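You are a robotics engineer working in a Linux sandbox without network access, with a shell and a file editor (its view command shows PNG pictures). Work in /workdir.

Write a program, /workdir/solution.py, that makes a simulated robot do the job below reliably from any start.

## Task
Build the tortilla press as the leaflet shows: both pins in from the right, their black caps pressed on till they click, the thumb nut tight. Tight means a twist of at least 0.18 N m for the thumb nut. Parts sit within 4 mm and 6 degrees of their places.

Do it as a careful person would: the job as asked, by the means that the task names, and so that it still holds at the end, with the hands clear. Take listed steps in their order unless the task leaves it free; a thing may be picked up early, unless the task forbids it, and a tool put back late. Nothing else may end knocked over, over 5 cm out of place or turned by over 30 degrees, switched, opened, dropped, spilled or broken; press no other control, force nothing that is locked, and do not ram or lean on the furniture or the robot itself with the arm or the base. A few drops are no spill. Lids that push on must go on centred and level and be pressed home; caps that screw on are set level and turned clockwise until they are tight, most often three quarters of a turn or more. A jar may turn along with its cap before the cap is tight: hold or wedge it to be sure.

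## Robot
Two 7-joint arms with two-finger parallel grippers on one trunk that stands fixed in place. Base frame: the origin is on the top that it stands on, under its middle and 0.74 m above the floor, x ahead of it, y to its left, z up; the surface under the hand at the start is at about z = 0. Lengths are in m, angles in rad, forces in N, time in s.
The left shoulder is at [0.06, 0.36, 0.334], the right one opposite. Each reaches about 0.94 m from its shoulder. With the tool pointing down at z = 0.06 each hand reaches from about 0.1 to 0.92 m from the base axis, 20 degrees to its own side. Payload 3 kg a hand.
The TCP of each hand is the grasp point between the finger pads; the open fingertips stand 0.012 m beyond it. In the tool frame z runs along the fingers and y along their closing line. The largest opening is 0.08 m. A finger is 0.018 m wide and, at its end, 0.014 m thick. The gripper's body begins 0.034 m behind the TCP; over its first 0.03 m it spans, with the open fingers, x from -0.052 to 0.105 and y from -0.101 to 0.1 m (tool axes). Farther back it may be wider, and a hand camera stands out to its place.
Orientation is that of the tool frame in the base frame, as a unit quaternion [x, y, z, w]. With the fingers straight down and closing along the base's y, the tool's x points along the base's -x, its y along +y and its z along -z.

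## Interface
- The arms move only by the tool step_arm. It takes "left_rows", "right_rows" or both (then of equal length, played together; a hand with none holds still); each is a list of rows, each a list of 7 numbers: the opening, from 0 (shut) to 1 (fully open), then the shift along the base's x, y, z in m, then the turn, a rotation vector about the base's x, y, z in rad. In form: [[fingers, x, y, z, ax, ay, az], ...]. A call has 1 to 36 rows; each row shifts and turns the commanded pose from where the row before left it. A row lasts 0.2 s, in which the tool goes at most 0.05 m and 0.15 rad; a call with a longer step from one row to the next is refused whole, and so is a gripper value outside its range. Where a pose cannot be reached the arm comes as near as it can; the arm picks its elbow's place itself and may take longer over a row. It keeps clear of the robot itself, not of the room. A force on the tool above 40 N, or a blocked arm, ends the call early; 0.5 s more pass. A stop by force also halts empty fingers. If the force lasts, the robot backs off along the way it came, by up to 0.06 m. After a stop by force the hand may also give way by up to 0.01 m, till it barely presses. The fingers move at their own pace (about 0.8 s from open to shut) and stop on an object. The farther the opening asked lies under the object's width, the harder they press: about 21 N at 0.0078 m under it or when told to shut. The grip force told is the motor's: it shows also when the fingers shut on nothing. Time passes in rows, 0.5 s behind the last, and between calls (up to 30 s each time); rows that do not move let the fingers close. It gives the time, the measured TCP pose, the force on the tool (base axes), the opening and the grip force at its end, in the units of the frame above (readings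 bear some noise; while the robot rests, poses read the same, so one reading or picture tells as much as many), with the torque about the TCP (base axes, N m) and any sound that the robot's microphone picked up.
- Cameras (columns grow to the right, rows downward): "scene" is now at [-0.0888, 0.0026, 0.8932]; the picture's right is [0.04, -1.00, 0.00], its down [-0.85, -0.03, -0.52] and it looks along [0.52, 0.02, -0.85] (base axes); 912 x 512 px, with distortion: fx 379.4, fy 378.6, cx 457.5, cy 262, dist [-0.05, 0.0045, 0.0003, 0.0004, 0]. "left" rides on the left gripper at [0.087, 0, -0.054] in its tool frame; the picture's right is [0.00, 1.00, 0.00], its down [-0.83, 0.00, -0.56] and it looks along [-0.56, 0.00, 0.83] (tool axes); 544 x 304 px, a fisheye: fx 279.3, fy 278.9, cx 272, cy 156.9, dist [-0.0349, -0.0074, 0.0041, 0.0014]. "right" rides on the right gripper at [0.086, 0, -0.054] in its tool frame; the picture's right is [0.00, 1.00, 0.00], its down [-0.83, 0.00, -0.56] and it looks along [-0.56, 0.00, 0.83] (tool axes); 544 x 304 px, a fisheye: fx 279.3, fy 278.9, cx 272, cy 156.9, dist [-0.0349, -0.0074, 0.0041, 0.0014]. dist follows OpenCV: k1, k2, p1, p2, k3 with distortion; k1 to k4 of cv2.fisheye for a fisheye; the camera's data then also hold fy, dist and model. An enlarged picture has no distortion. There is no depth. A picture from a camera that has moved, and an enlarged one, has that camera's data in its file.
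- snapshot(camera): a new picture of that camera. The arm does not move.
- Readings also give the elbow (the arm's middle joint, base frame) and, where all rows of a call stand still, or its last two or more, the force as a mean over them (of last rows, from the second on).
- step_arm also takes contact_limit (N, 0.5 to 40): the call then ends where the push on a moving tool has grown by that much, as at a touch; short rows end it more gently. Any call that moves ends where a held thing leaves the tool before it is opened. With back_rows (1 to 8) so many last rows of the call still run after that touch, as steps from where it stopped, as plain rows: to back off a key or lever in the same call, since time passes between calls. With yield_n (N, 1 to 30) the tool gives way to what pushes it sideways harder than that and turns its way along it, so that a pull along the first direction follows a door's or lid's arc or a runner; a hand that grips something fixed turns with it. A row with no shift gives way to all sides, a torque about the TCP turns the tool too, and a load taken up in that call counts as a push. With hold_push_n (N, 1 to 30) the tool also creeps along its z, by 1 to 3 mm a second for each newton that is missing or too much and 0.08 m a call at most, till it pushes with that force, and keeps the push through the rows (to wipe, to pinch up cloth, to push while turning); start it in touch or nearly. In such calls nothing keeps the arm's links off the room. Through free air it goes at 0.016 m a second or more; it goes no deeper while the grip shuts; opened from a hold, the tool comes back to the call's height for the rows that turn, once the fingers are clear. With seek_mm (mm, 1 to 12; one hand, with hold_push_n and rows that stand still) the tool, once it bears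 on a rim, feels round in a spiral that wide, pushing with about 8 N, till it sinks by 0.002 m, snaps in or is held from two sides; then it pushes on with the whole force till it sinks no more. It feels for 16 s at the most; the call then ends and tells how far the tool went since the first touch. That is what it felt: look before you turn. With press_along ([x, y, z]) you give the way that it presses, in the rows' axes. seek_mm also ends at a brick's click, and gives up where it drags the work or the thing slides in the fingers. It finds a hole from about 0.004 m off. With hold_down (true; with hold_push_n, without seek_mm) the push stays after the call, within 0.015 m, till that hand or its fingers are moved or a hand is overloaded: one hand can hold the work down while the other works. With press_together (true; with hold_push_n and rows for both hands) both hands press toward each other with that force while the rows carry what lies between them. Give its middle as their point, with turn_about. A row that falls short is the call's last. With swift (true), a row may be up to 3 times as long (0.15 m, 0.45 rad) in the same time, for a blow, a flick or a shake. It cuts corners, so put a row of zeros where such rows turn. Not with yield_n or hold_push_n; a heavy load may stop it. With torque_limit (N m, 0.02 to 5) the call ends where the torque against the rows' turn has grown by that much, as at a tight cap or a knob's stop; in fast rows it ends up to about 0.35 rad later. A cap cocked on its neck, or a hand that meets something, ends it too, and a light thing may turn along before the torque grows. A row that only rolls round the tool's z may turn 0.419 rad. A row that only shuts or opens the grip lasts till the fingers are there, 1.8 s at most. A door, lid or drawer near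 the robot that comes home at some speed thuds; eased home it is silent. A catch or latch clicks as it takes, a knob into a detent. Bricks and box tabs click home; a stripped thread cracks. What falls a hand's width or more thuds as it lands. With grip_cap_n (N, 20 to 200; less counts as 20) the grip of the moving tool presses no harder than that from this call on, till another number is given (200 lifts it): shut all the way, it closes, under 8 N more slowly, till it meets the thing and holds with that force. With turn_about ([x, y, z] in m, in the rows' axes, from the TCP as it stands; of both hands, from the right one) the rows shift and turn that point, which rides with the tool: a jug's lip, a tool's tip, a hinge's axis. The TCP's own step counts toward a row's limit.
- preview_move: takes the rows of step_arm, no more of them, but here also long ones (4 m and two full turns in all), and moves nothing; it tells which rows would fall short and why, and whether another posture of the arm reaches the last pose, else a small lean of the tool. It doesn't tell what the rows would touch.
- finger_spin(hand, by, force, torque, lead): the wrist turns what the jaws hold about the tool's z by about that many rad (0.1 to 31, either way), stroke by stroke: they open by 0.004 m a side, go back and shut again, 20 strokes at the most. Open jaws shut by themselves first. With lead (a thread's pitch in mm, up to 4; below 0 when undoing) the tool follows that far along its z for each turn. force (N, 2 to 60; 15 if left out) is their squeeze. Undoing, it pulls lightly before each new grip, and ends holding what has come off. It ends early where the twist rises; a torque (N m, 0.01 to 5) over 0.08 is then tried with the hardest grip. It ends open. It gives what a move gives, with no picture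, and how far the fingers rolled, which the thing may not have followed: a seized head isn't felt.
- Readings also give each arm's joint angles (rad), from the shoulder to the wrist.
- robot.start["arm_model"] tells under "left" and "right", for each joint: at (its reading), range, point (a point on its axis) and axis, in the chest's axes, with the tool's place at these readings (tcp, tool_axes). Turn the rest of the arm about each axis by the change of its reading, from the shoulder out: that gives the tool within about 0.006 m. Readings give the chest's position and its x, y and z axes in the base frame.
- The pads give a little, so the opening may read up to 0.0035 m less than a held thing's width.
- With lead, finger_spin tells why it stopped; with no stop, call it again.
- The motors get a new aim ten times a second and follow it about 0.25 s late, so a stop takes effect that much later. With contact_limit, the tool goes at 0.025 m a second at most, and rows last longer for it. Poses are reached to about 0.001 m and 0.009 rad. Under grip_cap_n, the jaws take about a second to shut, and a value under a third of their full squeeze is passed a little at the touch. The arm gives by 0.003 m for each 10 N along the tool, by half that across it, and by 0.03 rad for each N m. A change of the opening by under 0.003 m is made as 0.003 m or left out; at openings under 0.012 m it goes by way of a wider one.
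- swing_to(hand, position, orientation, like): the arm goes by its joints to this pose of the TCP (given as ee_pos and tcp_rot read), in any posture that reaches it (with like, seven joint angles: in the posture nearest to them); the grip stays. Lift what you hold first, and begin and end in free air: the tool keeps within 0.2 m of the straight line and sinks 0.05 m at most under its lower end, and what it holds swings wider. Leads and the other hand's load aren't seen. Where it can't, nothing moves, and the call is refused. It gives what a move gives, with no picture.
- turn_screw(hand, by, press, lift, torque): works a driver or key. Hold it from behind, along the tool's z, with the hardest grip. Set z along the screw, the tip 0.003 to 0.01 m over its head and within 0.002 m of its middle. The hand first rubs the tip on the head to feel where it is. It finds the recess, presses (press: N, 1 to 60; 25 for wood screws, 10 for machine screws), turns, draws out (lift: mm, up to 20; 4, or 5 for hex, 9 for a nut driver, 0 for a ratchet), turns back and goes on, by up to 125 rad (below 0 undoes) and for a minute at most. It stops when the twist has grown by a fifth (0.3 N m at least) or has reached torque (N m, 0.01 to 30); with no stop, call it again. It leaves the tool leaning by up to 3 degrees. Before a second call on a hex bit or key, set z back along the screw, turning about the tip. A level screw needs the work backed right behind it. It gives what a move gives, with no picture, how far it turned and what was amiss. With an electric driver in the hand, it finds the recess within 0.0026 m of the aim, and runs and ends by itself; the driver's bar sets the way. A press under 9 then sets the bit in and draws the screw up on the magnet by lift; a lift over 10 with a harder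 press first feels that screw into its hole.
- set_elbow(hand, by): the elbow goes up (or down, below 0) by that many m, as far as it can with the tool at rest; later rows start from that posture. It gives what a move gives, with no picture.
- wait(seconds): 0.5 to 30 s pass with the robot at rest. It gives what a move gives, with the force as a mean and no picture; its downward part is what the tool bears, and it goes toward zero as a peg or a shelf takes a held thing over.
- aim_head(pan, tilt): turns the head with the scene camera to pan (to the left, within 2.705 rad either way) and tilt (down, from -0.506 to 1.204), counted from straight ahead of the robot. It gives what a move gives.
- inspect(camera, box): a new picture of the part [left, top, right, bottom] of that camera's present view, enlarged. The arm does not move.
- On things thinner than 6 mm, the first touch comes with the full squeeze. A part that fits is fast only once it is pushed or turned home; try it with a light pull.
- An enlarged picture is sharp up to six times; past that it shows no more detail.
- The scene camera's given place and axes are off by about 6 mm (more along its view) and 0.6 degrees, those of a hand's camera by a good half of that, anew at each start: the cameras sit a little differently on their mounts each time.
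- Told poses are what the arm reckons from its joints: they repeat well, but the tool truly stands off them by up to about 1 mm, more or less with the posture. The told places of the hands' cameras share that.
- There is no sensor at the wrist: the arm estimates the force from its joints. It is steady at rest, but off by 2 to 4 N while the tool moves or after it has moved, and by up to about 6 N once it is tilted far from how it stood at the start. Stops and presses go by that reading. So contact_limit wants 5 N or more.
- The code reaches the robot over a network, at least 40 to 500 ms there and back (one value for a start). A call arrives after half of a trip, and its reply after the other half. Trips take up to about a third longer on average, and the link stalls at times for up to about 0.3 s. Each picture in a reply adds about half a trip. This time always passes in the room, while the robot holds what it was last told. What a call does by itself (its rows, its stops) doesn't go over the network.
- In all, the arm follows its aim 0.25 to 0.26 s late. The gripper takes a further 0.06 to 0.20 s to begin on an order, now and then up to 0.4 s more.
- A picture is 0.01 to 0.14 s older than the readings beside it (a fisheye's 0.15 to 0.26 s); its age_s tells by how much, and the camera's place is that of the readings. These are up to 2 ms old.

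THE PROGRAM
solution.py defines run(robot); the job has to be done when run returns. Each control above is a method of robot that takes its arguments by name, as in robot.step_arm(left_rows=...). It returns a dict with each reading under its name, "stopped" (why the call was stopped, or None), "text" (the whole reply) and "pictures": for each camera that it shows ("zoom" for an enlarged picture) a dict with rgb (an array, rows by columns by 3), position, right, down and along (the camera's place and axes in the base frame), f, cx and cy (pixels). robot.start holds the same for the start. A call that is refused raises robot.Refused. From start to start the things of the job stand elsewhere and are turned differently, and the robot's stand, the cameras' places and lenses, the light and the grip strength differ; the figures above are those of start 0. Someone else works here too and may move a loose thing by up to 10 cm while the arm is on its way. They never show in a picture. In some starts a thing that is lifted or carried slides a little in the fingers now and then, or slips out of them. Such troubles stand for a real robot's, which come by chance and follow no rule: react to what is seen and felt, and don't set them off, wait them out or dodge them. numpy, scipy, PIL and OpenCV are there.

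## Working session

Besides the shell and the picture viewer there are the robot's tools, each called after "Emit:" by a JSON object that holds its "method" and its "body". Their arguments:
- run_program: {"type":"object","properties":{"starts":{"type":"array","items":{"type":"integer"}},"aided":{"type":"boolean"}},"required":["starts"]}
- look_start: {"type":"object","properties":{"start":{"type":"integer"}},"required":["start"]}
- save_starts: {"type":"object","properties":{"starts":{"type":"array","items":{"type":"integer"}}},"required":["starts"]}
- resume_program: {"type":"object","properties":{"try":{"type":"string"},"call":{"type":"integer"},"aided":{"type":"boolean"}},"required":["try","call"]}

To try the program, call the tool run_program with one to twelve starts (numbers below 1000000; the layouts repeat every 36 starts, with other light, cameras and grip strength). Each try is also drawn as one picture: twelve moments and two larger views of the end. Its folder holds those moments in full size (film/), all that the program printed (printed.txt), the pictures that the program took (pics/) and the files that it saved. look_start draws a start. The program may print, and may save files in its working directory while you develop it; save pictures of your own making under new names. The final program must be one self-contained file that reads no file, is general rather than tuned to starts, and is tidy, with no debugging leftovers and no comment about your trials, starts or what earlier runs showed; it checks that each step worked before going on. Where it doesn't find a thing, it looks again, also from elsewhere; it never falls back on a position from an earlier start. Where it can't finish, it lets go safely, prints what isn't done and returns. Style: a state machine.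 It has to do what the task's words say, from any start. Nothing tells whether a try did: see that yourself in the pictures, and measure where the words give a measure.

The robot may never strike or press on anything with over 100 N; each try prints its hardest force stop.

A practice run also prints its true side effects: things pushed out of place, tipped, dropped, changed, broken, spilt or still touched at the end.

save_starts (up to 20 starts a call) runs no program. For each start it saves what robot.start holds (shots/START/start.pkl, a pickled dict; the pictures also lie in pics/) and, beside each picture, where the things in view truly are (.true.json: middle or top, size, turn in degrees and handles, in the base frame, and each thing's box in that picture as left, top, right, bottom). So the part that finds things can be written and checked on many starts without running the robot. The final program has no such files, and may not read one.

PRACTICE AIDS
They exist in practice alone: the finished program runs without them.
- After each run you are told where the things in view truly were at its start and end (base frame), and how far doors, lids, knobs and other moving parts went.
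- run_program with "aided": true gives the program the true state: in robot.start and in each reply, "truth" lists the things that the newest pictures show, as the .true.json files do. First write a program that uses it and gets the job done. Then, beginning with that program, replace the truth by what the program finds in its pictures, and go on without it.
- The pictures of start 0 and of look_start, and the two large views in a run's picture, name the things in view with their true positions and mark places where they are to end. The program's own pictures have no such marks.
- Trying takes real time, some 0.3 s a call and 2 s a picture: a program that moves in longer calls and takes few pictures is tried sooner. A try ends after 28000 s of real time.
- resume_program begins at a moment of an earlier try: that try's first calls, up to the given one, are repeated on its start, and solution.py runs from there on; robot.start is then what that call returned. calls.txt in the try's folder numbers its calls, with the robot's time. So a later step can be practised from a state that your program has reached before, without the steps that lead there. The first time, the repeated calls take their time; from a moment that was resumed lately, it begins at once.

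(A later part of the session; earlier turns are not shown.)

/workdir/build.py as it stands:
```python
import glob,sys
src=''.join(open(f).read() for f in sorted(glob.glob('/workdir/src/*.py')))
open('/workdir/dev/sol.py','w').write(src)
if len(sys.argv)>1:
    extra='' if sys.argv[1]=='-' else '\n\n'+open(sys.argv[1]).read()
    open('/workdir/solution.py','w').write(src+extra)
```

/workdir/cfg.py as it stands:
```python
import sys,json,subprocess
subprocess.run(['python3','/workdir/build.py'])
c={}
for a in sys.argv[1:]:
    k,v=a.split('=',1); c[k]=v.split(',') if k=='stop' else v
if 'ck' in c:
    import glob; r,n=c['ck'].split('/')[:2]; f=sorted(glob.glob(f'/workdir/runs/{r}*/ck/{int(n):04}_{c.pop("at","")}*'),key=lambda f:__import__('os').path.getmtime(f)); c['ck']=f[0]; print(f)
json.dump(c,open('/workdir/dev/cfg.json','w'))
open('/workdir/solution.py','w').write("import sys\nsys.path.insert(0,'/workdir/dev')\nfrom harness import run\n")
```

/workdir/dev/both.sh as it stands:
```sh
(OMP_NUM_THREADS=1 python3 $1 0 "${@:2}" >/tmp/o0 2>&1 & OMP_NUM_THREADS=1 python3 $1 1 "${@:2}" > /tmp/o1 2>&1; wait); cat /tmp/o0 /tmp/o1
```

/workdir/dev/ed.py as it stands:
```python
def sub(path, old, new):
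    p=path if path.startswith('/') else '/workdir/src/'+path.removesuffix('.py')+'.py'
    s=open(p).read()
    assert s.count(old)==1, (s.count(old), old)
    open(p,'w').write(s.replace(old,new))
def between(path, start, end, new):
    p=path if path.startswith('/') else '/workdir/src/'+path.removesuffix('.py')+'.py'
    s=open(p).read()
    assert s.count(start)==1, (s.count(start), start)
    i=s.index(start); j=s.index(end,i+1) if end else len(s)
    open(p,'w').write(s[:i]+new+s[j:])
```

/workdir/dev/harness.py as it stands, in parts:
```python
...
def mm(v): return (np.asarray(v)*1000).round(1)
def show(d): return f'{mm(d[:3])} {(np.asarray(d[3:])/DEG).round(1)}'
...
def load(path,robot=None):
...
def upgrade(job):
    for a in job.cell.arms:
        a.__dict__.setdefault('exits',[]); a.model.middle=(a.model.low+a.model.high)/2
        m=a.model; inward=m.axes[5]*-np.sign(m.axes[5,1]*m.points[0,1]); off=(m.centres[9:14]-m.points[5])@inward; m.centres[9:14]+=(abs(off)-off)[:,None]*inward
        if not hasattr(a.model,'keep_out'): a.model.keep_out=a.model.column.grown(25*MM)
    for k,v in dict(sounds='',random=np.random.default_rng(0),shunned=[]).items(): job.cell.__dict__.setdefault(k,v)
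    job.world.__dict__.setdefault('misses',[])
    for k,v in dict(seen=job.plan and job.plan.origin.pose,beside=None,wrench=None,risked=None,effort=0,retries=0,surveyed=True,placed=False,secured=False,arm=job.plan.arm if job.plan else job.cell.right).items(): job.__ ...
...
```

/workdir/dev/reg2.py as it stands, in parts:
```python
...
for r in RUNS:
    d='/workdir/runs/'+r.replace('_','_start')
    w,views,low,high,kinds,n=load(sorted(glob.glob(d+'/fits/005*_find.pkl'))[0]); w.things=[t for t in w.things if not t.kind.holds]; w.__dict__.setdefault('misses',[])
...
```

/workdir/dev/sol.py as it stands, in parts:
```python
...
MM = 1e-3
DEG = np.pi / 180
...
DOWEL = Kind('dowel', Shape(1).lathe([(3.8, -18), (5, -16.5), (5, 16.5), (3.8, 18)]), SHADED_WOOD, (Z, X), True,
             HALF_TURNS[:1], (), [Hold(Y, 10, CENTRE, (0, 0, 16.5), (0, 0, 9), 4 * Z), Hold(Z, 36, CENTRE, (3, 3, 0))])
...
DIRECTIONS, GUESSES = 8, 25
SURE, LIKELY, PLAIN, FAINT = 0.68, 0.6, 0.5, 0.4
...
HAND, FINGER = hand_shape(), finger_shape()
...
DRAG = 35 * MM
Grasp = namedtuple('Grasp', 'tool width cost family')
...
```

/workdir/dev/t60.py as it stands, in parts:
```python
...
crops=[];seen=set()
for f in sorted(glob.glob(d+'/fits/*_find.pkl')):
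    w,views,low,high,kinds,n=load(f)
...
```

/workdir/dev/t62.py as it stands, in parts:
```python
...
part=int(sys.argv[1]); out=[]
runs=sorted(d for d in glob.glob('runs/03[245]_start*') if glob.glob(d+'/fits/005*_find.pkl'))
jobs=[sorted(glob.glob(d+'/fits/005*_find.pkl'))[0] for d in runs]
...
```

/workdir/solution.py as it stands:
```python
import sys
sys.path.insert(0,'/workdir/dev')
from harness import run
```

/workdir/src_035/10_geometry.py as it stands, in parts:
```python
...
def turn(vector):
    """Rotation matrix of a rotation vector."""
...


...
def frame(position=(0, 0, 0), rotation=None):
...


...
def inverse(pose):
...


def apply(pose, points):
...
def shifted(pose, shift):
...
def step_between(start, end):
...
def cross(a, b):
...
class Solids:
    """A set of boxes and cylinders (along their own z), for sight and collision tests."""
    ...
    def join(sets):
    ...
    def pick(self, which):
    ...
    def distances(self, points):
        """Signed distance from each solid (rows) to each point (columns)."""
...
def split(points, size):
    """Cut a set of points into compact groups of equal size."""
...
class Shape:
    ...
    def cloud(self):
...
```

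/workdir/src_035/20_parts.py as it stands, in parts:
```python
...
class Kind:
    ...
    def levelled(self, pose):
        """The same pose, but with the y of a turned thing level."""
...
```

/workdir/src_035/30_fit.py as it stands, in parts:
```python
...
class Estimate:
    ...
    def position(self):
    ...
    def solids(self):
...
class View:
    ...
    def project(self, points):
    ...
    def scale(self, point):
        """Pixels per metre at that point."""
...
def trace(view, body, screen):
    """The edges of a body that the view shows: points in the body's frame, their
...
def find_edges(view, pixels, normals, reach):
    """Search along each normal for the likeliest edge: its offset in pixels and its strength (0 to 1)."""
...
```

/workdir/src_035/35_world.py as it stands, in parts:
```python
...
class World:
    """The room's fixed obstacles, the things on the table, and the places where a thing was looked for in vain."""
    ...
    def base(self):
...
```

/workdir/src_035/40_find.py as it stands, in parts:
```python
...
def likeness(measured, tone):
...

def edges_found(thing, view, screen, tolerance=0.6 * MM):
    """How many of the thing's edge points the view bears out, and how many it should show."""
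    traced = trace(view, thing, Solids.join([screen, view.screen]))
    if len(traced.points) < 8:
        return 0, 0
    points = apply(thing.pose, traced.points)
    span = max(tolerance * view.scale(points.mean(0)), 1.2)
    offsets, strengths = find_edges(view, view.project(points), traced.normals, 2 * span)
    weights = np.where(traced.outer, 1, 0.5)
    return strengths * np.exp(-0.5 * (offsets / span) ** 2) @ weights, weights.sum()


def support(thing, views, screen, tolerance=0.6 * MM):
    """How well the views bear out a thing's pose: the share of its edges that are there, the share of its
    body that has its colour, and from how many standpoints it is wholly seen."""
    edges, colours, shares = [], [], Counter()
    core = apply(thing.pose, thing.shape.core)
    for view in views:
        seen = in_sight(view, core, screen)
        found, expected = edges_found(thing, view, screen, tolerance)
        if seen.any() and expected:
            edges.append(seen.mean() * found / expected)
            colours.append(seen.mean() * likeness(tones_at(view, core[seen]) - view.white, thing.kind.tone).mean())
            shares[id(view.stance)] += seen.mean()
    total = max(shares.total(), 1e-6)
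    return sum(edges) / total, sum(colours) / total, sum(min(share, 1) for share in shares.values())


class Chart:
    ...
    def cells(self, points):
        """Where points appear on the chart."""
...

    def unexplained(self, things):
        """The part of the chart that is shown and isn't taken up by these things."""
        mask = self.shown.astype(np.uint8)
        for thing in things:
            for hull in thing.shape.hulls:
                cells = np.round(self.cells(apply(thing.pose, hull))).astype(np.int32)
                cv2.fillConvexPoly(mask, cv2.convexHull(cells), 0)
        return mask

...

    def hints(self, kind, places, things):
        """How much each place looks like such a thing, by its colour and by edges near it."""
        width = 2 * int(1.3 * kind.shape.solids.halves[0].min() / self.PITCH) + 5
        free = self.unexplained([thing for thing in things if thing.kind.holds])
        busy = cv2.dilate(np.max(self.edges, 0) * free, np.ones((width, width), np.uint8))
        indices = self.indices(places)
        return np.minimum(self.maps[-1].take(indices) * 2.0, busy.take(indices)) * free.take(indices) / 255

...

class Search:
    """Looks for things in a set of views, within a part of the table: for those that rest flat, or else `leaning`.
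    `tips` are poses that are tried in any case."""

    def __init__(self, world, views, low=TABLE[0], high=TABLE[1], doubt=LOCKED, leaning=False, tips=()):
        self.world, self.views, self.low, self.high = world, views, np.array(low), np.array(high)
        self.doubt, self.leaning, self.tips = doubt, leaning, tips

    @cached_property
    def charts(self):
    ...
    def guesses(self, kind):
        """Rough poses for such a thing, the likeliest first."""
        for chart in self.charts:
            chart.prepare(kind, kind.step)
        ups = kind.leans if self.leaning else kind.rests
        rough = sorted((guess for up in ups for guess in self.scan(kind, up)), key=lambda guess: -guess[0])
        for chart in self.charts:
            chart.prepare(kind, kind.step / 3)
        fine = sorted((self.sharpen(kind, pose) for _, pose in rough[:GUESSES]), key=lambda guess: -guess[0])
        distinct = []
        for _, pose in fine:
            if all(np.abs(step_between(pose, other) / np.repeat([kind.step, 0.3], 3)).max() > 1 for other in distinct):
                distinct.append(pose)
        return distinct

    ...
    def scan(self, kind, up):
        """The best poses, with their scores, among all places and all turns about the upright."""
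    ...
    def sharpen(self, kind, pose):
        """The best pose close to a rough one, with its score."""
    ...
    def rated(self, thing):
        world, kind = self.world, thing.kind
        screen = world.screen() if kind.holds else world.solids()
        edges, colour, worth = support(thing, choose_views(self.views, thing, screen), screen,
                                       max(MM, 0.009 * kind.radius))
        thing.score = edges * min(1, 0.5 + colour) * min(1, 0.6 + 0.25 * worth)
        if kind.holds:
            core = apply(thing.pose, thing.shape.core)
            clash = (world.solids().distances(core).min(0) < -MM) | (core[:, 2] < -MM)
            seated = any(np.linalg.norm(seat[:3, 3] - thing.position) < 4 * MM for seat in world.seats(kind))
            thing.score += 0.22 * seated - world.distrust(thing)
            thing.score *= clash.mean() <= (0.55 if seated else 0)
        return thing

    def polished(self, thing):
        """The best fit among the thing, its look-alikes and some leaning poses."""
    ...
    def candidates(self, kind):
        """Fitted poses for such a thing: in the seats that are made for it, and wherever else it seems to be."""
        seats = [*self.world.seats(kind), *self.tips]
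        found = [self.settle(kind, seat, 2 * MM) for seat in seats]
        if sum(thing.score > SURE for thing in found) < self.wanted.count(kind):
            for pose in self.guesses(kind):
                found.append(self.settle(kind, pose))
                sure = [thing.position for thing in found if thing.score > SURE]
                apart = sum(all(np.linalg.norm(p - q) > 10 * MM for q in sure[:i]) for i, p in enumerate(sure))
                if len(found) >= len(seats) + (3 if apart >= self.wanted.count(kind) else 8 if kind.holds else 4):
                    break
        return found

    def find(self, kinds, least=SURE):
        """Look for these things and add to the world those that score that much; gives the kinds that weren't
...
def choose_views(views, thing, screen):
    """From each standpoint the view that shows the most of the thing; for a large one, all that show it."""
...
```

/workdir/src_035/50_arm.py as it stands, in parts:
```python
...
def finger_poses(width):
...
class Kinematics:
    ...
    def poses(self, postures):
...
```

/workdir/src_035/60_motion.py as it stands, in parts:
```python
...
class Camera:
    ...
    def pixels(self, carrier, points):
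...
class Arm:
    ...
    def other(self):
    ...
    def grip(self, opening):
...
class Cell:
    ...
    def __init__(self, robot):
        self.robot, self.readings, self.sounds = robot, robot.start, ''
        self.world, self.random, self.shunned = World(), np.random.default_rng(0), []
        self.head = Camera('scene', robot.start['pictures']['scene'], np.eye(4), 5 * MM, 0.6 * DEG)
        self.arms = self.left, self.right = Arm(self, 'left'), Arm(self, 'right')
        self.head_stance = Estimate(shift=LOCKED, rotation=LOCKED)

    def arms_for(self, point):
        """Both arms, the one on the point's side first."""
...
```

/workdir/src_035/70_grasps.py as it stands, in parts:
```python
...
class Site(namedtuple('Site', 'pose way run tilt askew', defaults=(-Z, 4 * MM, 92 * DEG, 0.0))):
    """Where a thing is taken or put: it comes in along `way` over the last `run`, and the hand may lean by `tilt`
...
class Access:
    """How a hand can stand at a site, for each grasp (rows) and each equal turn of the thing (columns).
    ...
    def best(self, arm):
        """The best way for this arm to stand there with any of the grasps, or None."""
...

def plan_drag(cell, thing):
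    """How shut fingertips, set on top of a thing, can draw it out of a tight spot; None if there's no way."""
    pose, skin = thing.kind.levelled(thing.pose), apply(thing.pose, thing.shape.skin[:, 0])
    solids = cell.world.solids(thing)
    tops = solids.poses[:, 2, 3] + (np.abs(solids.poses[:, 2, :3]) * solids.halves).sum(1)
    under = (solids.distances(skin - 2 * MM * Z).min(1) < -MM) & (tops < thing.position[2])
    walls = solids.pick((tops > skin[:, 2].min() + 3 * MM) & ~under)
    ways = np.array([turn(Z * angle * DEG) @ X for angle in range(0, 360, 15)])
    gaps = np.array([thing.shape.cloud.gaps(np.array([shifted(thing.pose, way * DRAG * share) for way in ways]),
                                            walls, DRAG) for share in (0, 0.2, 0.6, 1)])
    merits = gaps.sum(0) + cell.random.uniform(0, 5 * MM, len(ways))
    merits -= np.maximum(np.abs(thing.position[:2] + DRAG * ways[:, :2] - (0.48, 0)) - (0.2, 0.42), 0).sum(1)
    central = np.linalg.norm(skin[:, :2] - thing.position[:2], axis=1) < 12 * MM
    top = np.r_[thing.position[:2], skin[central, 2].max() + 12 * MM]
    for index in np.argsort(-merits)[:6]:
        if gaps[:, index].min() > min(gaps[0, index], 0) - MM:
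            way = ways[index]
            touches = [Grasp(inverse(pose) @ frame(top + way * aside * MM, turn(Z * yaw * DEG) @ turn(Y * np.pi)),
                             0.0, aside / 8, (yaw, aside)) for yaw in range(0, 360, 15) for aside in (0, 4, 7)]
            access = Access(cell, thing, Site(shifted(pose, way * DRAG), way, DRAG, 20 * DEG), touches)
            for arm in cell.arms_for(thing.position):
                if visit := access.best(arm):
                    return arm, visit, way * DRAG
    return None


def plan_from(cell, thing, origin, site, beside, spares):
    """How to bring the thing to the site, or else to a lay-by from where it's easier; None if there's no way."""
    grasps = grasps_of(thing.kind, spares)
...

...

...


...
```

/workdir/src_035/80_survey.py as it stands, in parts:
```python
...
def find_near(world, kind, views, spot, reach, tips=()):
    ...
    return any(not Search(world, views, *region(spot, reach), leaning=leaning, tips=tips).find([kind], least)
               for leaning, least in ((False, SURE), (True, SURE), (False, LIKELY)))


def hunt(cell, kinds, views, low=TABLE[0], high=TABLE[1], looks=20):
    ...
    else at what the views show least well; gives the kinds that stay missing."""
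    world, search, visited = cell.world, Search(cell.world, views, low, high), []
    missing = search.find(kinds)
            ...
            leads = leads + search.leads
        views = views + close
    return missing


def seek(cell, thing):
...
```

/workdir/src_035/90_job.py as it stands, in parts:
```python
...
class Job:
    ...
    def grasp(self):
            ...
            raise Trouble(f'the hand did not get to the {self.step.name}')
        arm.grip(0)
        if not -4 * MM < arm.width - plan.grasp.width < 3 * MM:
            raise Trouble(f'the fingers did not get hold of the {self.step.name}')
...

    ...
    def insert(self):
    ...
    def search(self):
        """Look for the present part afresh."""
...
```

```bash
cd /workdir && cat > /tmp/e1.py <<'E'
import sys; sys.path.insert(0,'/workdir/dev')
from ed import *
sub('40_find','''def edges_found(thing, view, screen, tolerance=0.6 * MM):
    """How many of the thing's edge points the view bears out, and how many it should show."""
''','''def accounted_for(view, pixels, normals, things):
    """Which of these bits of edge in the view lie on an edge of one of the things."""
    taken = np.zeros(len(pixels), bool)
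    for thing in things:
        traced = trace(view, thing, Solids())
        apart = (pixels[:, None] - view.project(apply(thing.pose, traced.points))) / view.scale(thing.position)
        taken |= ((np.abs((apart * traced.normals).sum(2)) < 1.2 * MM) & (np.linalg.norm(apart, axis=2) < 6 * MM)
                  & (np.abs(normals @ traced.normals.T) > 0.9)).any(1)
    return taken


def edges_found(thing, view, screen, tolerance=0.6 * MM, rivals=None):
    """How many of the thing's edge points the view bears out, and how many it should show.
    If rivals are given, the edges have to be its own, and to be there on all its sides."""
''')
sub('40_find','''    span = max(tolerance * view.scale(points.mean(0)), 1.2)
    offsets, strengths = find_edges(view, view.project(points), traced.normals, 2 * span)
    weights = np.where(traced.outer, 1, 0.5)
    return strengths * np.exp(-0.5 * (offsets / span) ** 2) @ weights, weights.sum()


def support(thing, views, screen, tolerance=0.6 * MM):''','''    pixels, span = view.project(points), max(tolerance * view.scale(points.mean(0)), 1.2)
    offsets, strengths = find_edges(view, pixels, traced.normals, 2 * span)
    marks, weights = strengths * np.exp(-0.5 * (offsets / span) ** 2), np.where(traced.outer, 1, 0.5)
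    if rivals is None:
        return marks @ weights, weights.sum()
    marks[accounted_for(view, pixels + offsets[:, None] * traced.normals, traced.normals, rivals)] *= 0.35
    facings = traced.normals @ (1, 1j)
    sides = (np.round((np.angle(facings) - np.angle(facings ** 2 @ traced.outer) / 2) * 2 / np.pi) % 4).astype(int)
    found, expected = np.bincount(sides, marks * weights), np.bincount(sides, weights)
    return np.average(np.cbrt(found / (expected + 1e-6)), weights=expected ** 0.5) ** 3 * weights.sum(), weights.sum()


def support(thing, views, screen, tolerance=0.6 * MM, rivals=None):''')
sub('40_find','found, expected = edges_found(thing, view, screen, tolerance)\n','found, expected = edges_found(thing, view, screen, tolerance, rivals)\n')
sub('40_find','''        edges, colour, worth = support(thing, choose_views(self.views, thing, screen), screen,
                                       max(MM, 0.009 * kind.radius))
''','''        rivals = [other for other in world.things if other.solids.distances(thing.position[None]).min() < 0.06]
        edges, colour, worth = support(thing, choose_views(self.views, thing, screen), screen,
                                       max(MM, 0.009 * kind.radius), rivals if kind is DOWEL else None)
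''')
between('40_find','    def unexplained(self, things):','    def hints(self','''    def outlines(self, things):
        return [cv2.convexHull(np.round(self.cells(apply(thing.pose, hull))).astype(np.int32))
                for thing in things for hull in thing.shape.hulls]

    def unexplained(self, things):
        """The part of the chart that is shown and isn't taken up by these things."""
        mask = self.shown.astype(np.uint8)
        for outline in self.outlines(things):
            cv2.fillConvexPoly(mask, outline, 0)
        return mask

    def prepare(self, kind, step, known):
        """Lay out what the search for that kind looks up: edges by direction, then its colour.
        The outlines of known things count for less."""
        spread = np.ones((max(int(step / self.PITCH) | 1, 3),) * 2, np.uint8)
        colour = (255 * likeness(self.tones, kind.tone) * self.shown).astype(np.uint8)
        fading = cv2.polylines(np.zeros(colour.shape, np.uint8), self.outlines(known), True, 1, 2)
        self.maps = np.stack([cv2.dilate(e >> fading, spread) for e in self.edges] + [colour])

''')
between('40_find','''        for chart in self.charts:
            chart.prepare(kind, kind.step)''','        distinct = []','''        known = self.world.things if kind is DOWEL else []
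        for chart in self.charts:
            chart.prepare(kind, kind.step, known)
        rough = [(score - 0.004 * rank, pose) for up in (kind.leans if self.leaning else kind.rests)
                 for rank, (score, pose) in enumerate(likeliest_first(self.scan(kind, up)))]
        for chart in self.charts:
            chart.prepare(kind, kind.step / 3, known)
        fine = likeliest_first(self.sharpen(kind, pose) for _, pose in likeliest_first(rough)[:GUESSES])
''')
sub('40_find','''class Search:
''','''def likeliest_first(guesses):
    return sorted(guesses, key=lambda guess: -guess[0])


class Search:
''')
sub('40_find','else 8 if kind.holds else 4)','else 14 if kind.holds else 4)')
E
python3 /tmp/e1.py && python3 build.py && cd dev && bash both.sh reg2.py | tee /tmp/reg_new.txt
```

```text
032_0 51 s bl92 ca89 ca75 do75 do73 le84 lopi79 pl84 regr87 shpi77 shpo83 shpo82 tapo117 tapo115 thnu93 | MISS [] []
032_13 51 s bl92 ca84 ca80 do85 do80 le86 lopi73 pl87 regr88 shpi74 shpo87 shpo89 tapo113 tapo111 thnu92 | MISS [] []
034_1 55 s bl89 ca87 ca85 do85 do78 le87 lopi73 pl84 regr82 shpi76 shpo87 shpo85 tapo114 tapo114 thnu91 | MISS [] []
034_8 60 s bl94 ca87 ca88 do87 do78 le88 lopi73 pl80 regr87 shpi78 shpo86 tapo115 tapo113 thnu93 | MISS ['short post'] [('short post', 0.45, 710, -357, 32), ('short post', 0.51, 727, -364, 14), ('short post', 0.6, 731, -366, 11)]
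035_30 55 s bl86 ca89 ca89 do84 le84 lopi73 pl86 regr86 shpi83 shpo89 shpo84 tapo114 tapo115 thnu92 | MISS ['dowel'] [('dowel', 0.32, 315, 203, 3), ('dowel', 0.35, 317, 178, 11), ('dowel', 0.65, 316, 190, 18)]
032_4 51 s bl89 ca86 ca88 do87 do74 le88 lopi71 pl79 regr89 shpi75 shpo84 shpo82 tapo113 tapo112 thnu93 | MISS [] []
032_14 55 s bl94 ca83 ca89 do82 do77 le87 lopi74 pl86 regr83 shpi77 shpo84 shpo83 tapo113 tapo113 thnu92 | MISS [] []
034_6 55 s bl82 ca89 ca86 do85 le87 lopi72 pl85 regr81 shpi77 shpo81 shpo80 tapo114 tapo114 thnu93 | MISS ['dowel'] [('dowel', 0.36, 206, 264, 24), ('dowel', 0.5, 232, 265, 54), ('dowel', 0.59, 209, 264, 19)]
034_27 61 s ca88 ca69 do85 le87 lopi78 pl86 regr89 shpi83 shpo84 shpo79 tapo115 tapo114 thnu93 | MISS ['block', 'dowel'] [('block', 0.5, 231, 332, 7), ('block', 0.63, 236, 320, 13), ('dowel', 0.64, 299, 282, 18)]
035_22 63 s bl94 ca93 ca92 le88 lopi73 pl90 regr89 shpi77 shpo89 tapo116 tapo113 thnu93 | MISS ['short post', 'dowel', 'dowel'] [('short post', 0.38, 529, -89, 31), ('dowel', 0.52, 233, 334, 18), ('dowel', 0.61, 294, 290, 18)]
```

```bash
cd /workdir/dev && cat > t65.py <<'E'
import sys,glob,os; from harness import *
os.chdir('/workdir')
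fs=[f for d in sorted(glob.glob('runs/03[245]_start*')) for f in sorted(glob.glob(d+'/fits/*_find.pkl')) if f[-13:-9]>'0054']
res=[]
for f in fs[int(sys.argv[1])::2]:
    w,views,low,high,kinds,n=load(f)
    if DOWEL not in kinds or len(views)>12: continue
    w.__dict__.setdefault('misses',[]); w.things=[t for t in w.things if t.kind is not DOWEL or t in w.base.riders]
    s=Search(w,views,low,high); s.find([DOWEL],2); 
    if s.leads:
        b=max((s.polished(l) for l in s.leads[-2:]),key=lambda t:t.score); res.append((round(float(b.score),2),f[5:8]+'_'+f.split('start')[1].replace('/fits','')[:-9],*mm(b.position).round().astype(int).tolist()))
print(len(res),sorted(res)[::-1][:14])
E
bash both.sh t65.py
```

```text
43 [(0.51, '035_22/0775', 231, 332, 24), (0.51, '035_22/0457', 231, 331, 24), (0.44, '035_22/0710', 492, -56, 34), (0.43, '035_22/0667', 369, 238, 26), (0.39, '035_22/0876', 784, 130, 10), (0.38, '035_22/0681', 741, -67, 8), (0.36, '035_22/0608', 545, 109, 66), (0.35, '035_22/0620', 134, 398, 6), (0.33, '035_22/0634', 122, -484, 6), (0.32, '035_22/0862', 649, -305, 2), (0.32, '035_22/0801', 486, 112, 58), (0.32, '035_22/0730', 487, -79, 4), (0.32, '035_22/0651', 463, -489, 4), (0.32, '035_22/0481', 549, 110, 25)]
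44 [(0.5, '035_22/0602', 230, 332, 24), (0.46, '035_22/0514', 368, 238, 25), (0.45, '035_22/0741', 346, -38, 11), (0.43, '035_22/0840', 367, 188, 25), (0.41, '035_22/0870', 786, 102, 11), (0.41, '035_22/0555', 771, 117, 11), (0.4, '035_22/0569', 435, -80, 3), (0.39, '035_22/0109', 745, 116, 1), (0.38, '035_22/0795', 227, 354, 11), (0.37, '035_22/0783', 552, 114, 63), (0.36, '035_22/0856', 743, -305, 24), (0.36, '035_22/0463', 550, 114, 65), (0.36, '035_22/0167', 543, -117, 46), (0.35, '035_22/0809', 123, -414, 19)]
```

```bash
cd /workdir && cat > /tmp/e2.py <<'E'
import sys; sys.path.insert(0,'/workdir/dev')
from ed import *
sub('80_survey',"for leaning, least in ((False, SURE), (True, SURE), (False, LIKELY)))","for leaning, least in ((False, SURE), (True, SURE), (False, (LIKELY + PLAIN) / 2)))")
sub('80_survey',"world, search, visited = cell.world, Search(cell.world, views, low, high), []","world, search, visited = cell.world, Search(cell.world, views, low, high), cell.searched")
sub('80_survey',"""        views = views + close
    return missing
""","""        views = views + close
    cell.searched = visited if missing else []
    return missing
""")
sub('60_motion',"self.world, self.random, self.shunned = World(), np.random.default_rng(0), []","self.world, self.random, self.shunned, self.searched = World(), np.random.default_rng(0), [], []")
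sub('90_job',"""        arm.grip(0)
        if not -4 * MM < arm.width""","""        if plan.origin.askew:
            arm.grip(plan.grasp.width + 2 * MM)
        arm.grip(0)
        if not -4 * MM < arm.width""")
between('70_grasps','def plan_drag(cell, thing):','def plan_from(','''def touches_on(thing, way, lean):
    """Ways to set the shut fingertips on top of a thing, as tool poses with their demerits and families:
    upright near its middle, or else leaning along the way, anywhere."""
    skin = apply(thing.pose, thing.shape.skin[:, 0])
    long_axis = thing.pose[:3, np.ptp(thing.kind.corners, axis=0).argmax()] * thing.kind.radius
    shifts = [way * aside * MM for aside in (0, 4, 7)] + [long_axis * share for share in (-0.8, -0.5, 0.5, 0.8) if lean]
    tips = np.concatenate([apply(finger, FINGER.hulls[0]) for finger in finger_poses(0)])
    for (number, shift), yaw in itertools.product(enumerate(shifts), range(0, 360, 15)):
        spot, rotation = thing.position + shift, turn(np.cross(Z, way) * lean) @ turn(Z * yaw * DEG) @ turn(Y * np.pi)
        spot[2] = skin[np.linalg.norm((skin - spot)[:, :2], axis=1) < 12 * MM, 2].max(initial=0)
        turned = tips @ rotation.T
        yield frame(spot - turned[turned[:, 2] < turned[:, 2].min() + 2 * MM].mean(0), rotation), number / 2, (yaw, number)


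def plan_drag(cell, thing):
    """How shut fingertips, set on top of a thing, can draw it out of a tight spot; None if there's no way."""
    pose, skin = thing.kind.levelled(thing.pose), apply(thing.pose, thing.shape.skin[:, 0])
    solids = Solids.join([cell.world.solids(thing)] + [arm.model.column for arm in cell.arms])
    tops = solids.poses[:, 2, 3] + (np.abs(solids.poses[:, 2, :3]) * solids.halves).sum(1)
    under = (solids.distances(skin - 2 * MM * Z).min(1) < -MM) & (tops < thing.position[2])
    walls = solids.pick((tops > skin[:, 2].min() + 3 * MM) & ~under)
    ways = np.array([turn(Z * angle * DEG) @ X for angle in range(0, 360, 15)])
    gaps = np.array([thing.shape.cloud.gaps(np.array([shifted(thing.pose, way * DRAG * share) for way in ways]),
                                            walls, DRAG) for share in (0, 0.2, 0.6, 1)])
    merits = gaps.sum(0) + cell.random.uniform(0, 5 * MM, len(ways))
    merits -= np.maximum(np.abs(thing.position[:2] + DRAG * ways[:, :2] - (0.48, 0)) - (0.2, 0.42), 0).sum(1)
    for lean, index in itertools.product(np.array([0, 25, 45]) * DEG, np.argsort(-merits)[:6]):
        if gaps[:, index].min() > min(gaps[0, index], 0) - MM:
            way = ways[index]
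            touches = [Grasp(inverse(pose) @ tool, 0.0, *rest) for tool, *rest in touches_on(thing, way, lean)]
            access = Access(cell, thing, Site(shifted(pose, way * DRAG), way, DRAG, lean + 20 * DEG), touches)
            for arm in cell.arms_for(thing.position):
                if visit := access.best(arm):
                    return arm, visit, way * DRAG
    return None


''')
E
python3 /tmp/e2.py && sed -i "s/dict(sounds='',random=np.random.default_rng(0),shunned=\[\])/dict(sounds='',random=np.random.default_rng(0),shunned=[],searched=[])/" dev/harness.py && python3 build.py && cd dev && cat > t66.py <<'E'
import sys,glob; from harness import *
for a in sys.argv[1:]:
    r,n=a.split('/'); f=glob.glob('/workdir/runs/'+r.replace('_','_start')+f'/ck/{int(n):04}_drag.pkl')[0]
    job,name=load(f); upgrade(job); t=time.time(); p=plan_drag(job.cell,job.part)
    print(a,mm(job.part.position),round(time.time()-t),p and (p[0].name,round(p[1].cost,1),mm(p[1].tool[:3,3]),p[1].tool[:3,2].round(2),p[1].loaded.round(2),mm(p[2])))
E
ls ../runs/035_start1/ck | grep drag; python3 t66.py 035_30/322 035_30/348
```

```text
0306_drag.pkl
0320_drag.pkl
0335_drag.pkl
0350_drag.pkl
035_30/322 [222.8 348.9   7.1] 1 ('left', np.float64(2.8), array([257.8, 348.9,  26.1]), array([-0.,  0., -1.]), array([-0.3 ,  0.1 ,  0.55,  2.92,  2.78, -0.15,  0.07]), array([35.,  0.,  0.]))
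035_30/348 [155.  368.6   7.3] 6 ('right', np.float64(2.8), array([196.9, 392.2,  32. ]), array([-0.68,  0.18, -0.71]), array([0.83, 1.3 , 0.8 , 1.1 , 0.01, 1.  , 1.68]), array([33.8, -9.1,  0. ]))
```

```bash
cd /workdir && sed -n 346,440p runs/035_start1/log.txt | grep -v "swing_to\|stopped in row" | cut -c1-190; python3 cfg.py keep=1 maxt=6 ck=035_start30/348 at=drag "stop=press lever,choose"; grep -n "^STEPS" -A16 src/20_parts.py | cut -c1-130
```

```text
   resight block True 0.82 d [ 0.1 -0.  -0.5] [-0.4 -0.  -0.1] at [397.4 141.1  12. ] [-0.   -0.37  0.93]
== #306 choose [pressure block] real 622 cpu 128
   plan block [397.4 141.1  12. ] 6s None
== #306 drag [pressure block] real 628 cpu 133
  #307 t475 l 1r [0. 0. 0.]  -> [454.  116.7 189.8] F[-0.4  1.8  0.2] w0.0 G26 
  #310 t482 l 6r [  0.   0. -40.]  -> [397.3 141.3  41.6] F[-1.1  0.8  1.2] w0.0 G27 
  #311 t484 l 6r [  0.   0. -10.] {'contact_limit': 5} -> [397.9 141.4  34. ] F[-1.1  1.2  1.8] w0.0 G26 STOP
  #312 t485 l 1r [ 0.  0. -2.]  -> [397.9 141.9  33.7] F[-2.   3.3  6.2] w0.0 G26 
  #313 t486 l 9r [35.  0.  0.] {'contact_limit': 12} -> [409.7 140.8  32.4] F[-1.4  1.9 -0.4] w0.0 G26 STOP
  #314 t488 l 7r [-0.2 -0.2 60. ]  -> [408.8 141.3  92.4] F[-1.2  2.   1.6] w0.0 G26 
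== #314 search [pressure block] real 637 cpu 133
   resight block False 0.82 d [0. 0. 0.] [0. 0. 0.] at [432.4 141.1  12. ] [-0.   -0.37  0.93]
   find 1s block 0.87 [404 130  10]  
== #320 choose [pressure block] real 644 cpu 135
   plan block [403.6 130.2  10.4] 2s None
== #320 drag [pressure block] real 647 cpu 137
  #321 t502 l 1r [0. 0. 0.]  -> [388.3  97.8 189.1] F[-1.   2.6  0.8] w0.0 G27 
  #325 t510 l 6r [  0.   0. -40.]  -> [403.4 129.9  38.6] F[-2.2  0.7  1.5] w0.0 G26 
  #326 t512 l 6r [  0.   0. -10.] {'contact_limit': 5} -> [403.3 130.4  28.2] F[-1.7  0.3  0.1] w0.0 G26 
  #327 t513 l 1r [ 0.  0. -2.]  -> [403.3 130.2  26.5] F[-2.3  0.8  1. ] w0.0 G27 
  #328 t516 l 9r [-35.   0.   0.] {'contact_limit': 12} -> [368.8 130.2  26.6] F[-0.7  3.1  0.6] w0.0 G27 
  #329 t518 l 7r [ 0.1  0.1 60. ]  -> [368.8 130.2  86.3] F[0.3 1.8 0.4] w0.0 G26 
== #329 search [pressure block] real 656 cpu 137
   resight block False 0.87 d [0. 0. 0.] [0. 0. 0.] at [368.6 130.2  10.4] [-0.   -0.24  0.97]
   find 0s block 0.87 [401 127   7]  
== #335 choose [pressure block] real 663 cpu 138
   plan block [401.1 126.9   7.3] 1s None
== #335 drag [pressure block] real 664 cpu 139
  #336 t531 l 1r [0. 0. 0.]  -> [411.7  86.2 187.7] F[-0.5  2.7  0.6] w0.0 G26 
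  #340 t539 l 6r [  0.   0. -40.]  -> [401.  127.6  32.5] F[-0.4  2.   1.4] w0.0 G27 
  #341 t541 l 6r [  0.   0. -10.] {'contact_limit': 5} -> [401.5 127.4  26.8] F[-1.3  1.6  0.9] w0.0 G27 STOP
  #342 t542 l 1r [ 0.  0. -2.]  -> [401.5 127.4  26.8] F[-2.7  1.9  5.8] w0.0 G27 
  #343 t543 l 9r [35.  0.  0.] {'contact_limit': 12} -> [404.8 127.6  26.7] F[-1.6  1.4  3.4] w0.0 G26 STOP
  #344 t545 l 7r [ 0.  2. 60.]  -> [404.1 129.7  84.7] F[-1.2  2.6  1.2] w0.0 G26 
== #344 search [pressure block] real 674 cpu 140
   resight block False 0.87 d [0. 0. 0.] [0. 0. 0.] at [436.1 126.9   7.3] [0.   0.02 1.  ]
   find 1s block 0.85 [402 127   7]  
== #350 choose [pressure block] real 681 cpu 141
   plan block [402.2 127.2   6.9] 1s None
== #350 drag [pressure block] real 682 cpu 142
  #351 t557 l 1r [0. 0. 0.]  -> [493.4 102.8 184.5] F[-2.5  2.   0.8] w0.0 G26 
  #355 t565 l 6r [  0.   0. -40.]  -> [409.  126.7  31.8] F[-0.5  1.7  3.2] w0.0 G26 
  #356 t567 l 6r [  0.   0. -10.] {'contact_limit': 5} -> [409.  126.9  26.7] F[-0.7  1.4  3.5] w0.0 G26 STOP
  #357 t568 l 1r [ 0.  0. -2.]  -> [409.  126.8  26.6] F[-2.1  2.7  9.4] w0.0 G27 
  #358 t570 l 9r [-35.   0.   0.] {'contact_limit': 12} -> [375.  126.7  26.7] F[1.2 1.5 5.7] w0.0 G26 
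  #359 t572 l 6r [-0.4 -1.1 60. ]  -> [373.6 126.3  84.4] F[-1.5  0.2  1.3] w0.0 G26 
== #359 search [pressure block] real 693 cpu 142
   resight block True 0.86 d [ 2.5 -0.4  0.1] [-0.6  0.1 -0.1] at [369.7 126.8   7. ] [-0. -0.  1.]
== #365 choose [pressure block] real 701 cpu 143
   plan block [369.7 126.8   7. ] 11s left 5.1 g 1.5 (0, 1, 180, 2) pick 3.1/0 place 0.5/0  
== #365 approach [pressure block] real 712 cpu 147
  #366 t587 l 1r [0. 0. 0.]  -> [424.1 103.2 184.3] F[-1.4 -0.4  1.7] w44.1 
   resight block True 0.97 d [ 0.5 -0.7  0.2] [-0.   0.  -0.1] at [370.2 126.2   7.2] [ 0. -0.  1.]
  #371 t598 l 5r [  0.5  -0.6 -29.8]  -> [322.2 126.6  49.9] F[0.3 1.9 2. ] w44.1 
   resight block True 0.97 d [ 0.  -0.1  0.2] [-0.  0.  0.] at [370.2 126.1   7.3] [ 0. -0.  1.]
== #372 grasp [pressure block] real 722 cpu 148
  #373 t601 l 4r [  0.   -0.1 -29.8] {'contact_limit': 8} -> [322.1 126.2  19.5] F[0.8 1.6 1.6] w44.1 
  #374 t602 l 1r [0. 0. 0.]  -> [322.1 126.2  19.5] F[0.8 1.7 1.6] w27.4 G34 
  #375 t604 l 5r [ 0.  0. 44.]  -> [322.  126.5  63.4] F[-1.5  0.8 -0.9] w27.4 G34 
== #375 carry [pressure block] real 726 cpu 148
   load True 0.92 d [-0.   0.3 -0.2] [ 0.1 -0.1 -0.2]
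== #384 line_up [pressure block] real 739 cpu 149
   load True 0.81 d [ 0.1  0.1 -0. ] [-0.  -0.1  0.1]
['/workdir/runs/035_start30/ck/0348_drag.pkl']
220:STEPS = [
221-    step('left tall post', TALL_POST, placed(-98, 23.5, 73), -Z, 18),
222-    step('right tall post', TALL_POST, placed(-98, -23.5, 73), -Z, 18),
223-    step('left short post', SHORT_POST, placed(102.3, 68, 46), -Z, 18),
224-    step('right short post', SHORT_POST, placed(102.3, -68, 46), -Z, 18),
225-    step('plate', PLATE, placed(24.3, 0, 42), -Z, 28, 3.5),
226-    step('long pin', LONG_PIN, placed(102.3, -1, 42, HEAD_LEFT), -Y, 174, 90, 'left short post'),
227-    step('cap of the long pin', CAP, placed(102.3, -91, 42, HEAD_LEFT.T), Y, 13, 0, 'long pin'),
228-    step('left dowel', DOWEL, placed(8, 38, 74), -Z, 18, 0, 'plate'),
229-    step('right dowel', DOWEL, placed(8, -38, 74), -Z, 18, 0, 'plate'),
230-    step('pressure block', BLOCK, placed(8, 0, 81), -Z, 18, 0, 'plate'),
231-    step('lever', LEVER, placed(6.1, 0, 99), -Z, 26),
232-    step('short pin', SHORT_PIN, placed(-98, -1.5, 99.5, HEAD_LEFT), -Y, 84, 37, 'left tall post'),
233-    step('cap of the short pin', CAP, placed(-98, -46.5, 99.5, HEAD_LEFT.T), Y, 13, 0, 'short pin'),
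234-    step('red grip', GRIP, placed(108.8, 0, 125), -Z, 41, 0, 'lever'),
235-    step('thumb nut', NUT, placed(108.8, 0, 146), -Z, 11, 10, 'red grip'),
236-]
237:STEPS_BY_NAME = {step.name: step for step in STEPS}
```

```bash
cd /workdir && python3 cfg.py keep=1 maxt=6 ck=035_start30/348 at=drag "stop=lever,choose"
```

```text
['/workdir/runs/035_start30/ck/0348_drag.pkl']
```

Emit:
{"method": "resume_program", "body": {"try": "035_start30", "call": 348}}

```text
start 30: the program ran to its end; ended at 925 s after 114 calls; force stops 0; side effects: none; picture: runs/036_start30/film.png
truly, at the start (base frame, m): short post middle [0.631, -0.22, 0.029], turned 9.0 degrees; tall post middle [0.558, -0.191, 0.058], turned 90.0 degrees; short post middle [0.487, -0.365, 0.023], turned 34.0 degrees; tall post middle [0.558, -0.131, 0.058], turned 90.0 degrees; press plate middle [0.413, -0.168, 0.027], turned 81.0 degrees; dowel middle [0.317, 0.19, 0.018], turned -170.0 degrees; dowel middle [0.354, 0.163, 0.024], turned 119.0 degrees; pressure block middle [0.224, 0.349, 0.007], turned -109.0 degrees; press lever middle [0.479, 0.24, 0.038], turned 175.0 degrees; red grip middle [0.412, 0.146, 0.021], turned -151.0 degrees; long pin middle [0.62, 0.288, 0.022], turned 73.0 degrees; short pin middle [0.565, 0.256, 0.022], turned 86.0 degrees; thumb nut middle [0.371, 0.434, 0.009], turned -43.0 degrees; pin cap middle [0.597, -0.335, 0.015], turned 25.0 degrees; pin cap middle [0.603, -0.29, 0.015], turned -2.0 degrees; post board middle [0.478, -0.221, 0.013], turned 90.0 degrees
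truly, at the end (base frame, m): short post middle [0.582, 0.091, 0.037], turned 90.0 degrees; tall post middle [0.382, 0.001, 0.064], turned 90.0 degrees; short post middle [0.582, -0.045, 0.037], turned 90.0 degrees; tall post middle [0.382, 0.047, 0.064], turned 90.0 degrees; press plate middle [0.504, 0.023, 0.053], turned 90.0 degrees; dowel middle [0.488, -0.015, 0.076], turned 145.0 degrees; dowel middle [0.488, 0.061, 0.076], turned 104.0 degrees; pressure block middle [0.156, 0.368, 0.007], turned -104.0 degrees; press lever middle [0.479, 0.24, 0.038], turned 175.0 degrees; red grip middle [0.412, 0.146, 0.021], turned -151.0 degrees; long pin middle [0.582, 0.023, 0.042], turned 91.0 degrees; short pin middle [0.565, 0.256, 0.022], turned 92.0 degrees; thumb nut middle [0.371, 0.434, 0.009], turned -43.0 degrees; pin board middle [0.49, 0.284, 0.012], turned 90.0 degrees; tortilla press leaflet middle [0.197, 0.024, 0.133], turned 89.0 degrees; press base middle [0.48, 0.024, 0.016], turned 90.0 degrees
Trouble: swing_to was refused: it found no way there; nothing moved
Trouble: swing_to was refused: it found no way there; nothing moved
Trouble: swing_to was refused: it found no way there; nothing moved
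Trouble: no free way for the right arm
Trouble: swing_to was refused: it found no way there; nothing moved
Trouble: swing_to was refused: it found no way there; nothing moved
Trouble: swing_to was refused: it found no way there; nothing moved
built 9
```

```bash
cd /workdir && sed -n 1,40p runs/036_start30/log.txt | cut -c1-170
```

```text
== #348 drag [pressure block] real 381 cpu 1
  #349 t653 r 1r [0. 0. 0.]  -> [ 419.9 -360.   420. ] F[0.1 1.1 0.8] w0.0 G17 
  #350 t657 r swing_to  -> [588.8 -38.6 285.1] F[-0.3  0.5 -0.4] w0.0 G16 
  #351 swing_to REFUSED it found no way there; nothing moved
  #352 t659 r swing_to  -> [416.5 250.2 165.9] F[-1.4  1.4 -0.9] w0.0 G17 
  #353 swing_to REFUSED it found no way there; nothing moved
  #354 t661 r swing_to  -> [288.5 344.5 116.3] F[-1.4  0.9 -1.1] w0.0 G17 
  #355 swing_to REFUSED it found no way there; nothing moved
  #356 t663 r swing_to  -> [225.2 376.5  94.2] F[-1.1  0.  -1.3] w0.0 G16 
  #357 swing_to REFUSED it found no way there; nothing moved
PRINT Trouble: swing_to was refused: it found no way there; nothing moved
== #357 recover [pressure block] real 399 cpu 8
== #357 search [pressure block] real 399 cpu 8
  #358 t667 r swing_to  -> [488.3 -10.1 205.9] F[-0.7  0.7 -1.9] w0.0 G16 
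  #359 t670 r swing_to  -> [ 419.6 -359.4  420. ] F[-0.5  0.6  0.2] w0.0 G17 
  #361 t677 l swing_to  -> [315.3 367.6 209.3] F[0.6 1.1 1. ] w0.0 G16 
  #364 t682 l swing_to  -> [268.1 255.1 209.7] F[-0.3  2.3  0.2] w0.0 G16 
   resight block True 0.95 d [ 0.2 -0.3 -0.2] [-0.2  0.4  0.2] at [155.2 368.3   7.1] [ 0. -0.  1.]
== #366 choose [pressure block] real 414 cpu 10
   plan block [155.2 368.3   7.1] 4s None
== #366 drag [pressure block] real 418 cpu 14
  #367 t700 l swing_to  -> [420.2 359.8 420. ] F[-0.4  0.   0.6] w0.0 G16 
  #369 t703 r 1r [0. 0. 0.]  -> [ 419.6 -360.3  419.8] F[0.4 1.4 0.1] w0.0 G16 
  #370 t709 r swing_to  -> [ 676.6 -129.3  366.6] F[-1.1  1.7  0.5] w0.0 G16 
  #371 swing_to REFUSED it found no way there; nothing moved
  #372 t712 r swing_to  -> [505.  200.4 240. ] F[-1.6 -0.4  1.6] w0.0 G16 
  #373 swing_to REFUSED it found no way there; nothing moved
  #374 t714 r swing_to  -> [342.8 310.2 161.1] F[-1.1 -0.2 -0.7] w0.0 G17 
  #375 swing_to REFUSED it found no way there; nothing moved
  #376 t715 r swing_to  -> [249.1 342.6 117.7] F[-1.1  0.8 -0.7] w0.0 G16 
  #377 swing_to REFUSED it found no way there; nothing moved
PRINT Trouble: swing_to was refused: it found no way there; nothing moved
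== #377 recover [pressure block] real 442 cpu 23
== #377 search [pressure block] real 442 cpu 23
  #378 t718 r swing_to  -> [ 579.1 -153.2  309.9] F[-0.2  1.4 -1.6] w0.0 G16 
  #379 t721 r swing_to  -> [ 419.1 -360.7  420.3] F[-0.8  0.5  0.2] w0.0 G16 
  #381 t729 l swing_to  -> [315.1 367.3 208.8] F[0.6 0.4 1.5] w0.0 G16 
  #384 t733 l swing_to  -> [267.7 254.5 209.1] F[1.  1.2 1.8] w0.0 G16 
   resight block True 0.96 d [-0.  -0.1 -0. ] [ 0. -0. -0.] at [155.1 368.2   7. ] [ 0. -0.  1.]
== #386 choose [pressure block] real 455 cpu 25
```

```bash
cd /workdir && cat > exp/p1.py <<'E'
arm=job.cell.right; job.cell.readings=robot.start; arm.aim=arm.pose
print('pose',mm(arm.pose[:3,3]),arm.pose[:3,2].round(2))
col=job.cell.left.model.column
for lean in (45,60,30):
  for yaw in (0,180):
    for z in (30,70):
      for y in (360,420):
        R=turn(Y*lean*DEG)@turn(Z*yaw*DEG)@turn(Y*np.pi)
        start=frame(np.array([260,y,z])*MM,R); s=step_between(arm.pose,start)
        rows=[[0,*map(float,s)]]+[[0,-0.005,0,0,0,0,0]]*26
        r=robot.robot.preview_move(right_rows=rows); t=r['text']
        import re
        m=re.search(r'[Rr]ows? (\d+)',t); k=int(m.group(1)) if m else None
        if lean==45 and yaw==0 and z==30 and y==360: log(t[:900])
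        if k:
            p=shifted(start,-X*5*MM*(k-1))[None]
            log(lean,yaw,z,y,'first short row',k,'x',260-5*(k-1),'hand',mm(HAND.cloud.gaps(p,col,.2)),'finger',mm(min(FINGER.cloud.gaps(p@f,col,.2) for f in finger_poses(0))),t[m.start():m.start()+130].replace('\n',' '))
        else: log(lean,yaw,z,y,t[:100])
E
ls runs/036_start30/ck | head -3; python3 cfg.py ck=036_start30/357 at=recover exp=/workdir/exp/p1.py
```

```text
0348_drag.pkl
0357_recover.pkl
0357_search.pkl
['/workdir/runs/036_start30/ck/0357_recover.pkl']
```

Emit:
{"method": "resume_program", "body": {"try": "036_start30", "call": 356}}

```text
start 30: the program ran to its end; ended at 677 s after 24 calls; force stops 0; side effects: none; picture: runs/037_start30/film.png
truly, at the start (base frame, m): short post middle [0.631, -0.22, 0.029], turned 9.0 degrees; tall post middle [0.558, -0.191, 0.058], turned 90.0 degrees; short post middle [0.487, -0.365, 0.023], turned 34.0 degrees; tall post middle [0.558, -0.131, 0.058], turned 90.0 degrees; press plate middle [0.413, -0.168, 0.027], turned 81.0 degrees; dowel middle [0.317, 0.19, 0.018], turned -170.0 degrees; dowel middle [0.354, 0.163, 0.024], turned 119.0 degrees; pressure block middle [0.224, 0.349, 0.007], turned -109.0 degrees; press lever middle [0.479, 0.24, 0.038], turned 175.0 degrees; red grip middle [0.412, 0.146, 0.021], turned -151.0 degrees; long pin middle [0.62, 0.288, 0.022], turned 73.0 degrees; short pin middle [0.565, 0.256, 0.022], turned 86.0 degrees; thumb nut middle [0.371, 0.434, 0.009], turned -43.0 degrees; pin cap middle [0.597, -0.335, 0.015], turned 25.0 degrees; pin cap middle [0.603, -0.29, 0.015], turned -2.0 degrees; post board middle [0.478, -0.221, 0.013], turned 90.0 degrees
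truly, at the end (base frame, m): short post middle [0.582, 0.091, 0.037], turned 90.0 degrees; tall post middle [0.382, 0.001, 0.064], turned 90.0 degrees; short post middle [0.582, -0.045, 0.037], turned 90.0 degrees; tall post middle [0.382, 0.047, 0.064], turned 90.0 degrees; press plate middle [0.504, 0.023, 0.053], turned 90.0 degrees; dowel middle [0.488, -0.015, 0.076], turned 145.0 degrees; dowel middle [0.488, 0.061, 0.076], turned 104.0 degrees; pressure block middle [0.156, 0.368, 0.007], turned -104.0 degrees; press lever middle [0.479, 0.24, 0.038], turned 175.0 degrees; red grip middle [0.412, 0.146, 0.021], turned -151.0 degrees; long pin middle [0.582, 0.023, 0.042], turned 91.0 degrees; short pin middle [0.565, 0.256, 0.022], turned 92.0 degrees; thumb nut middle [0.371, 0.434, 0.009], turned -43.0 degrees; pin cap middle [0.582, -0.068, 0.042], turned 180.0 degrees; pin cap middle [0.603, -0.29, 0.015], turned -2.0 degrees; pin board middle [0.49, 0.284, 0.012], turned 90.0 degrees
pose [ 419.9 -359.9  420.1] [-0. -0. -1.]
```

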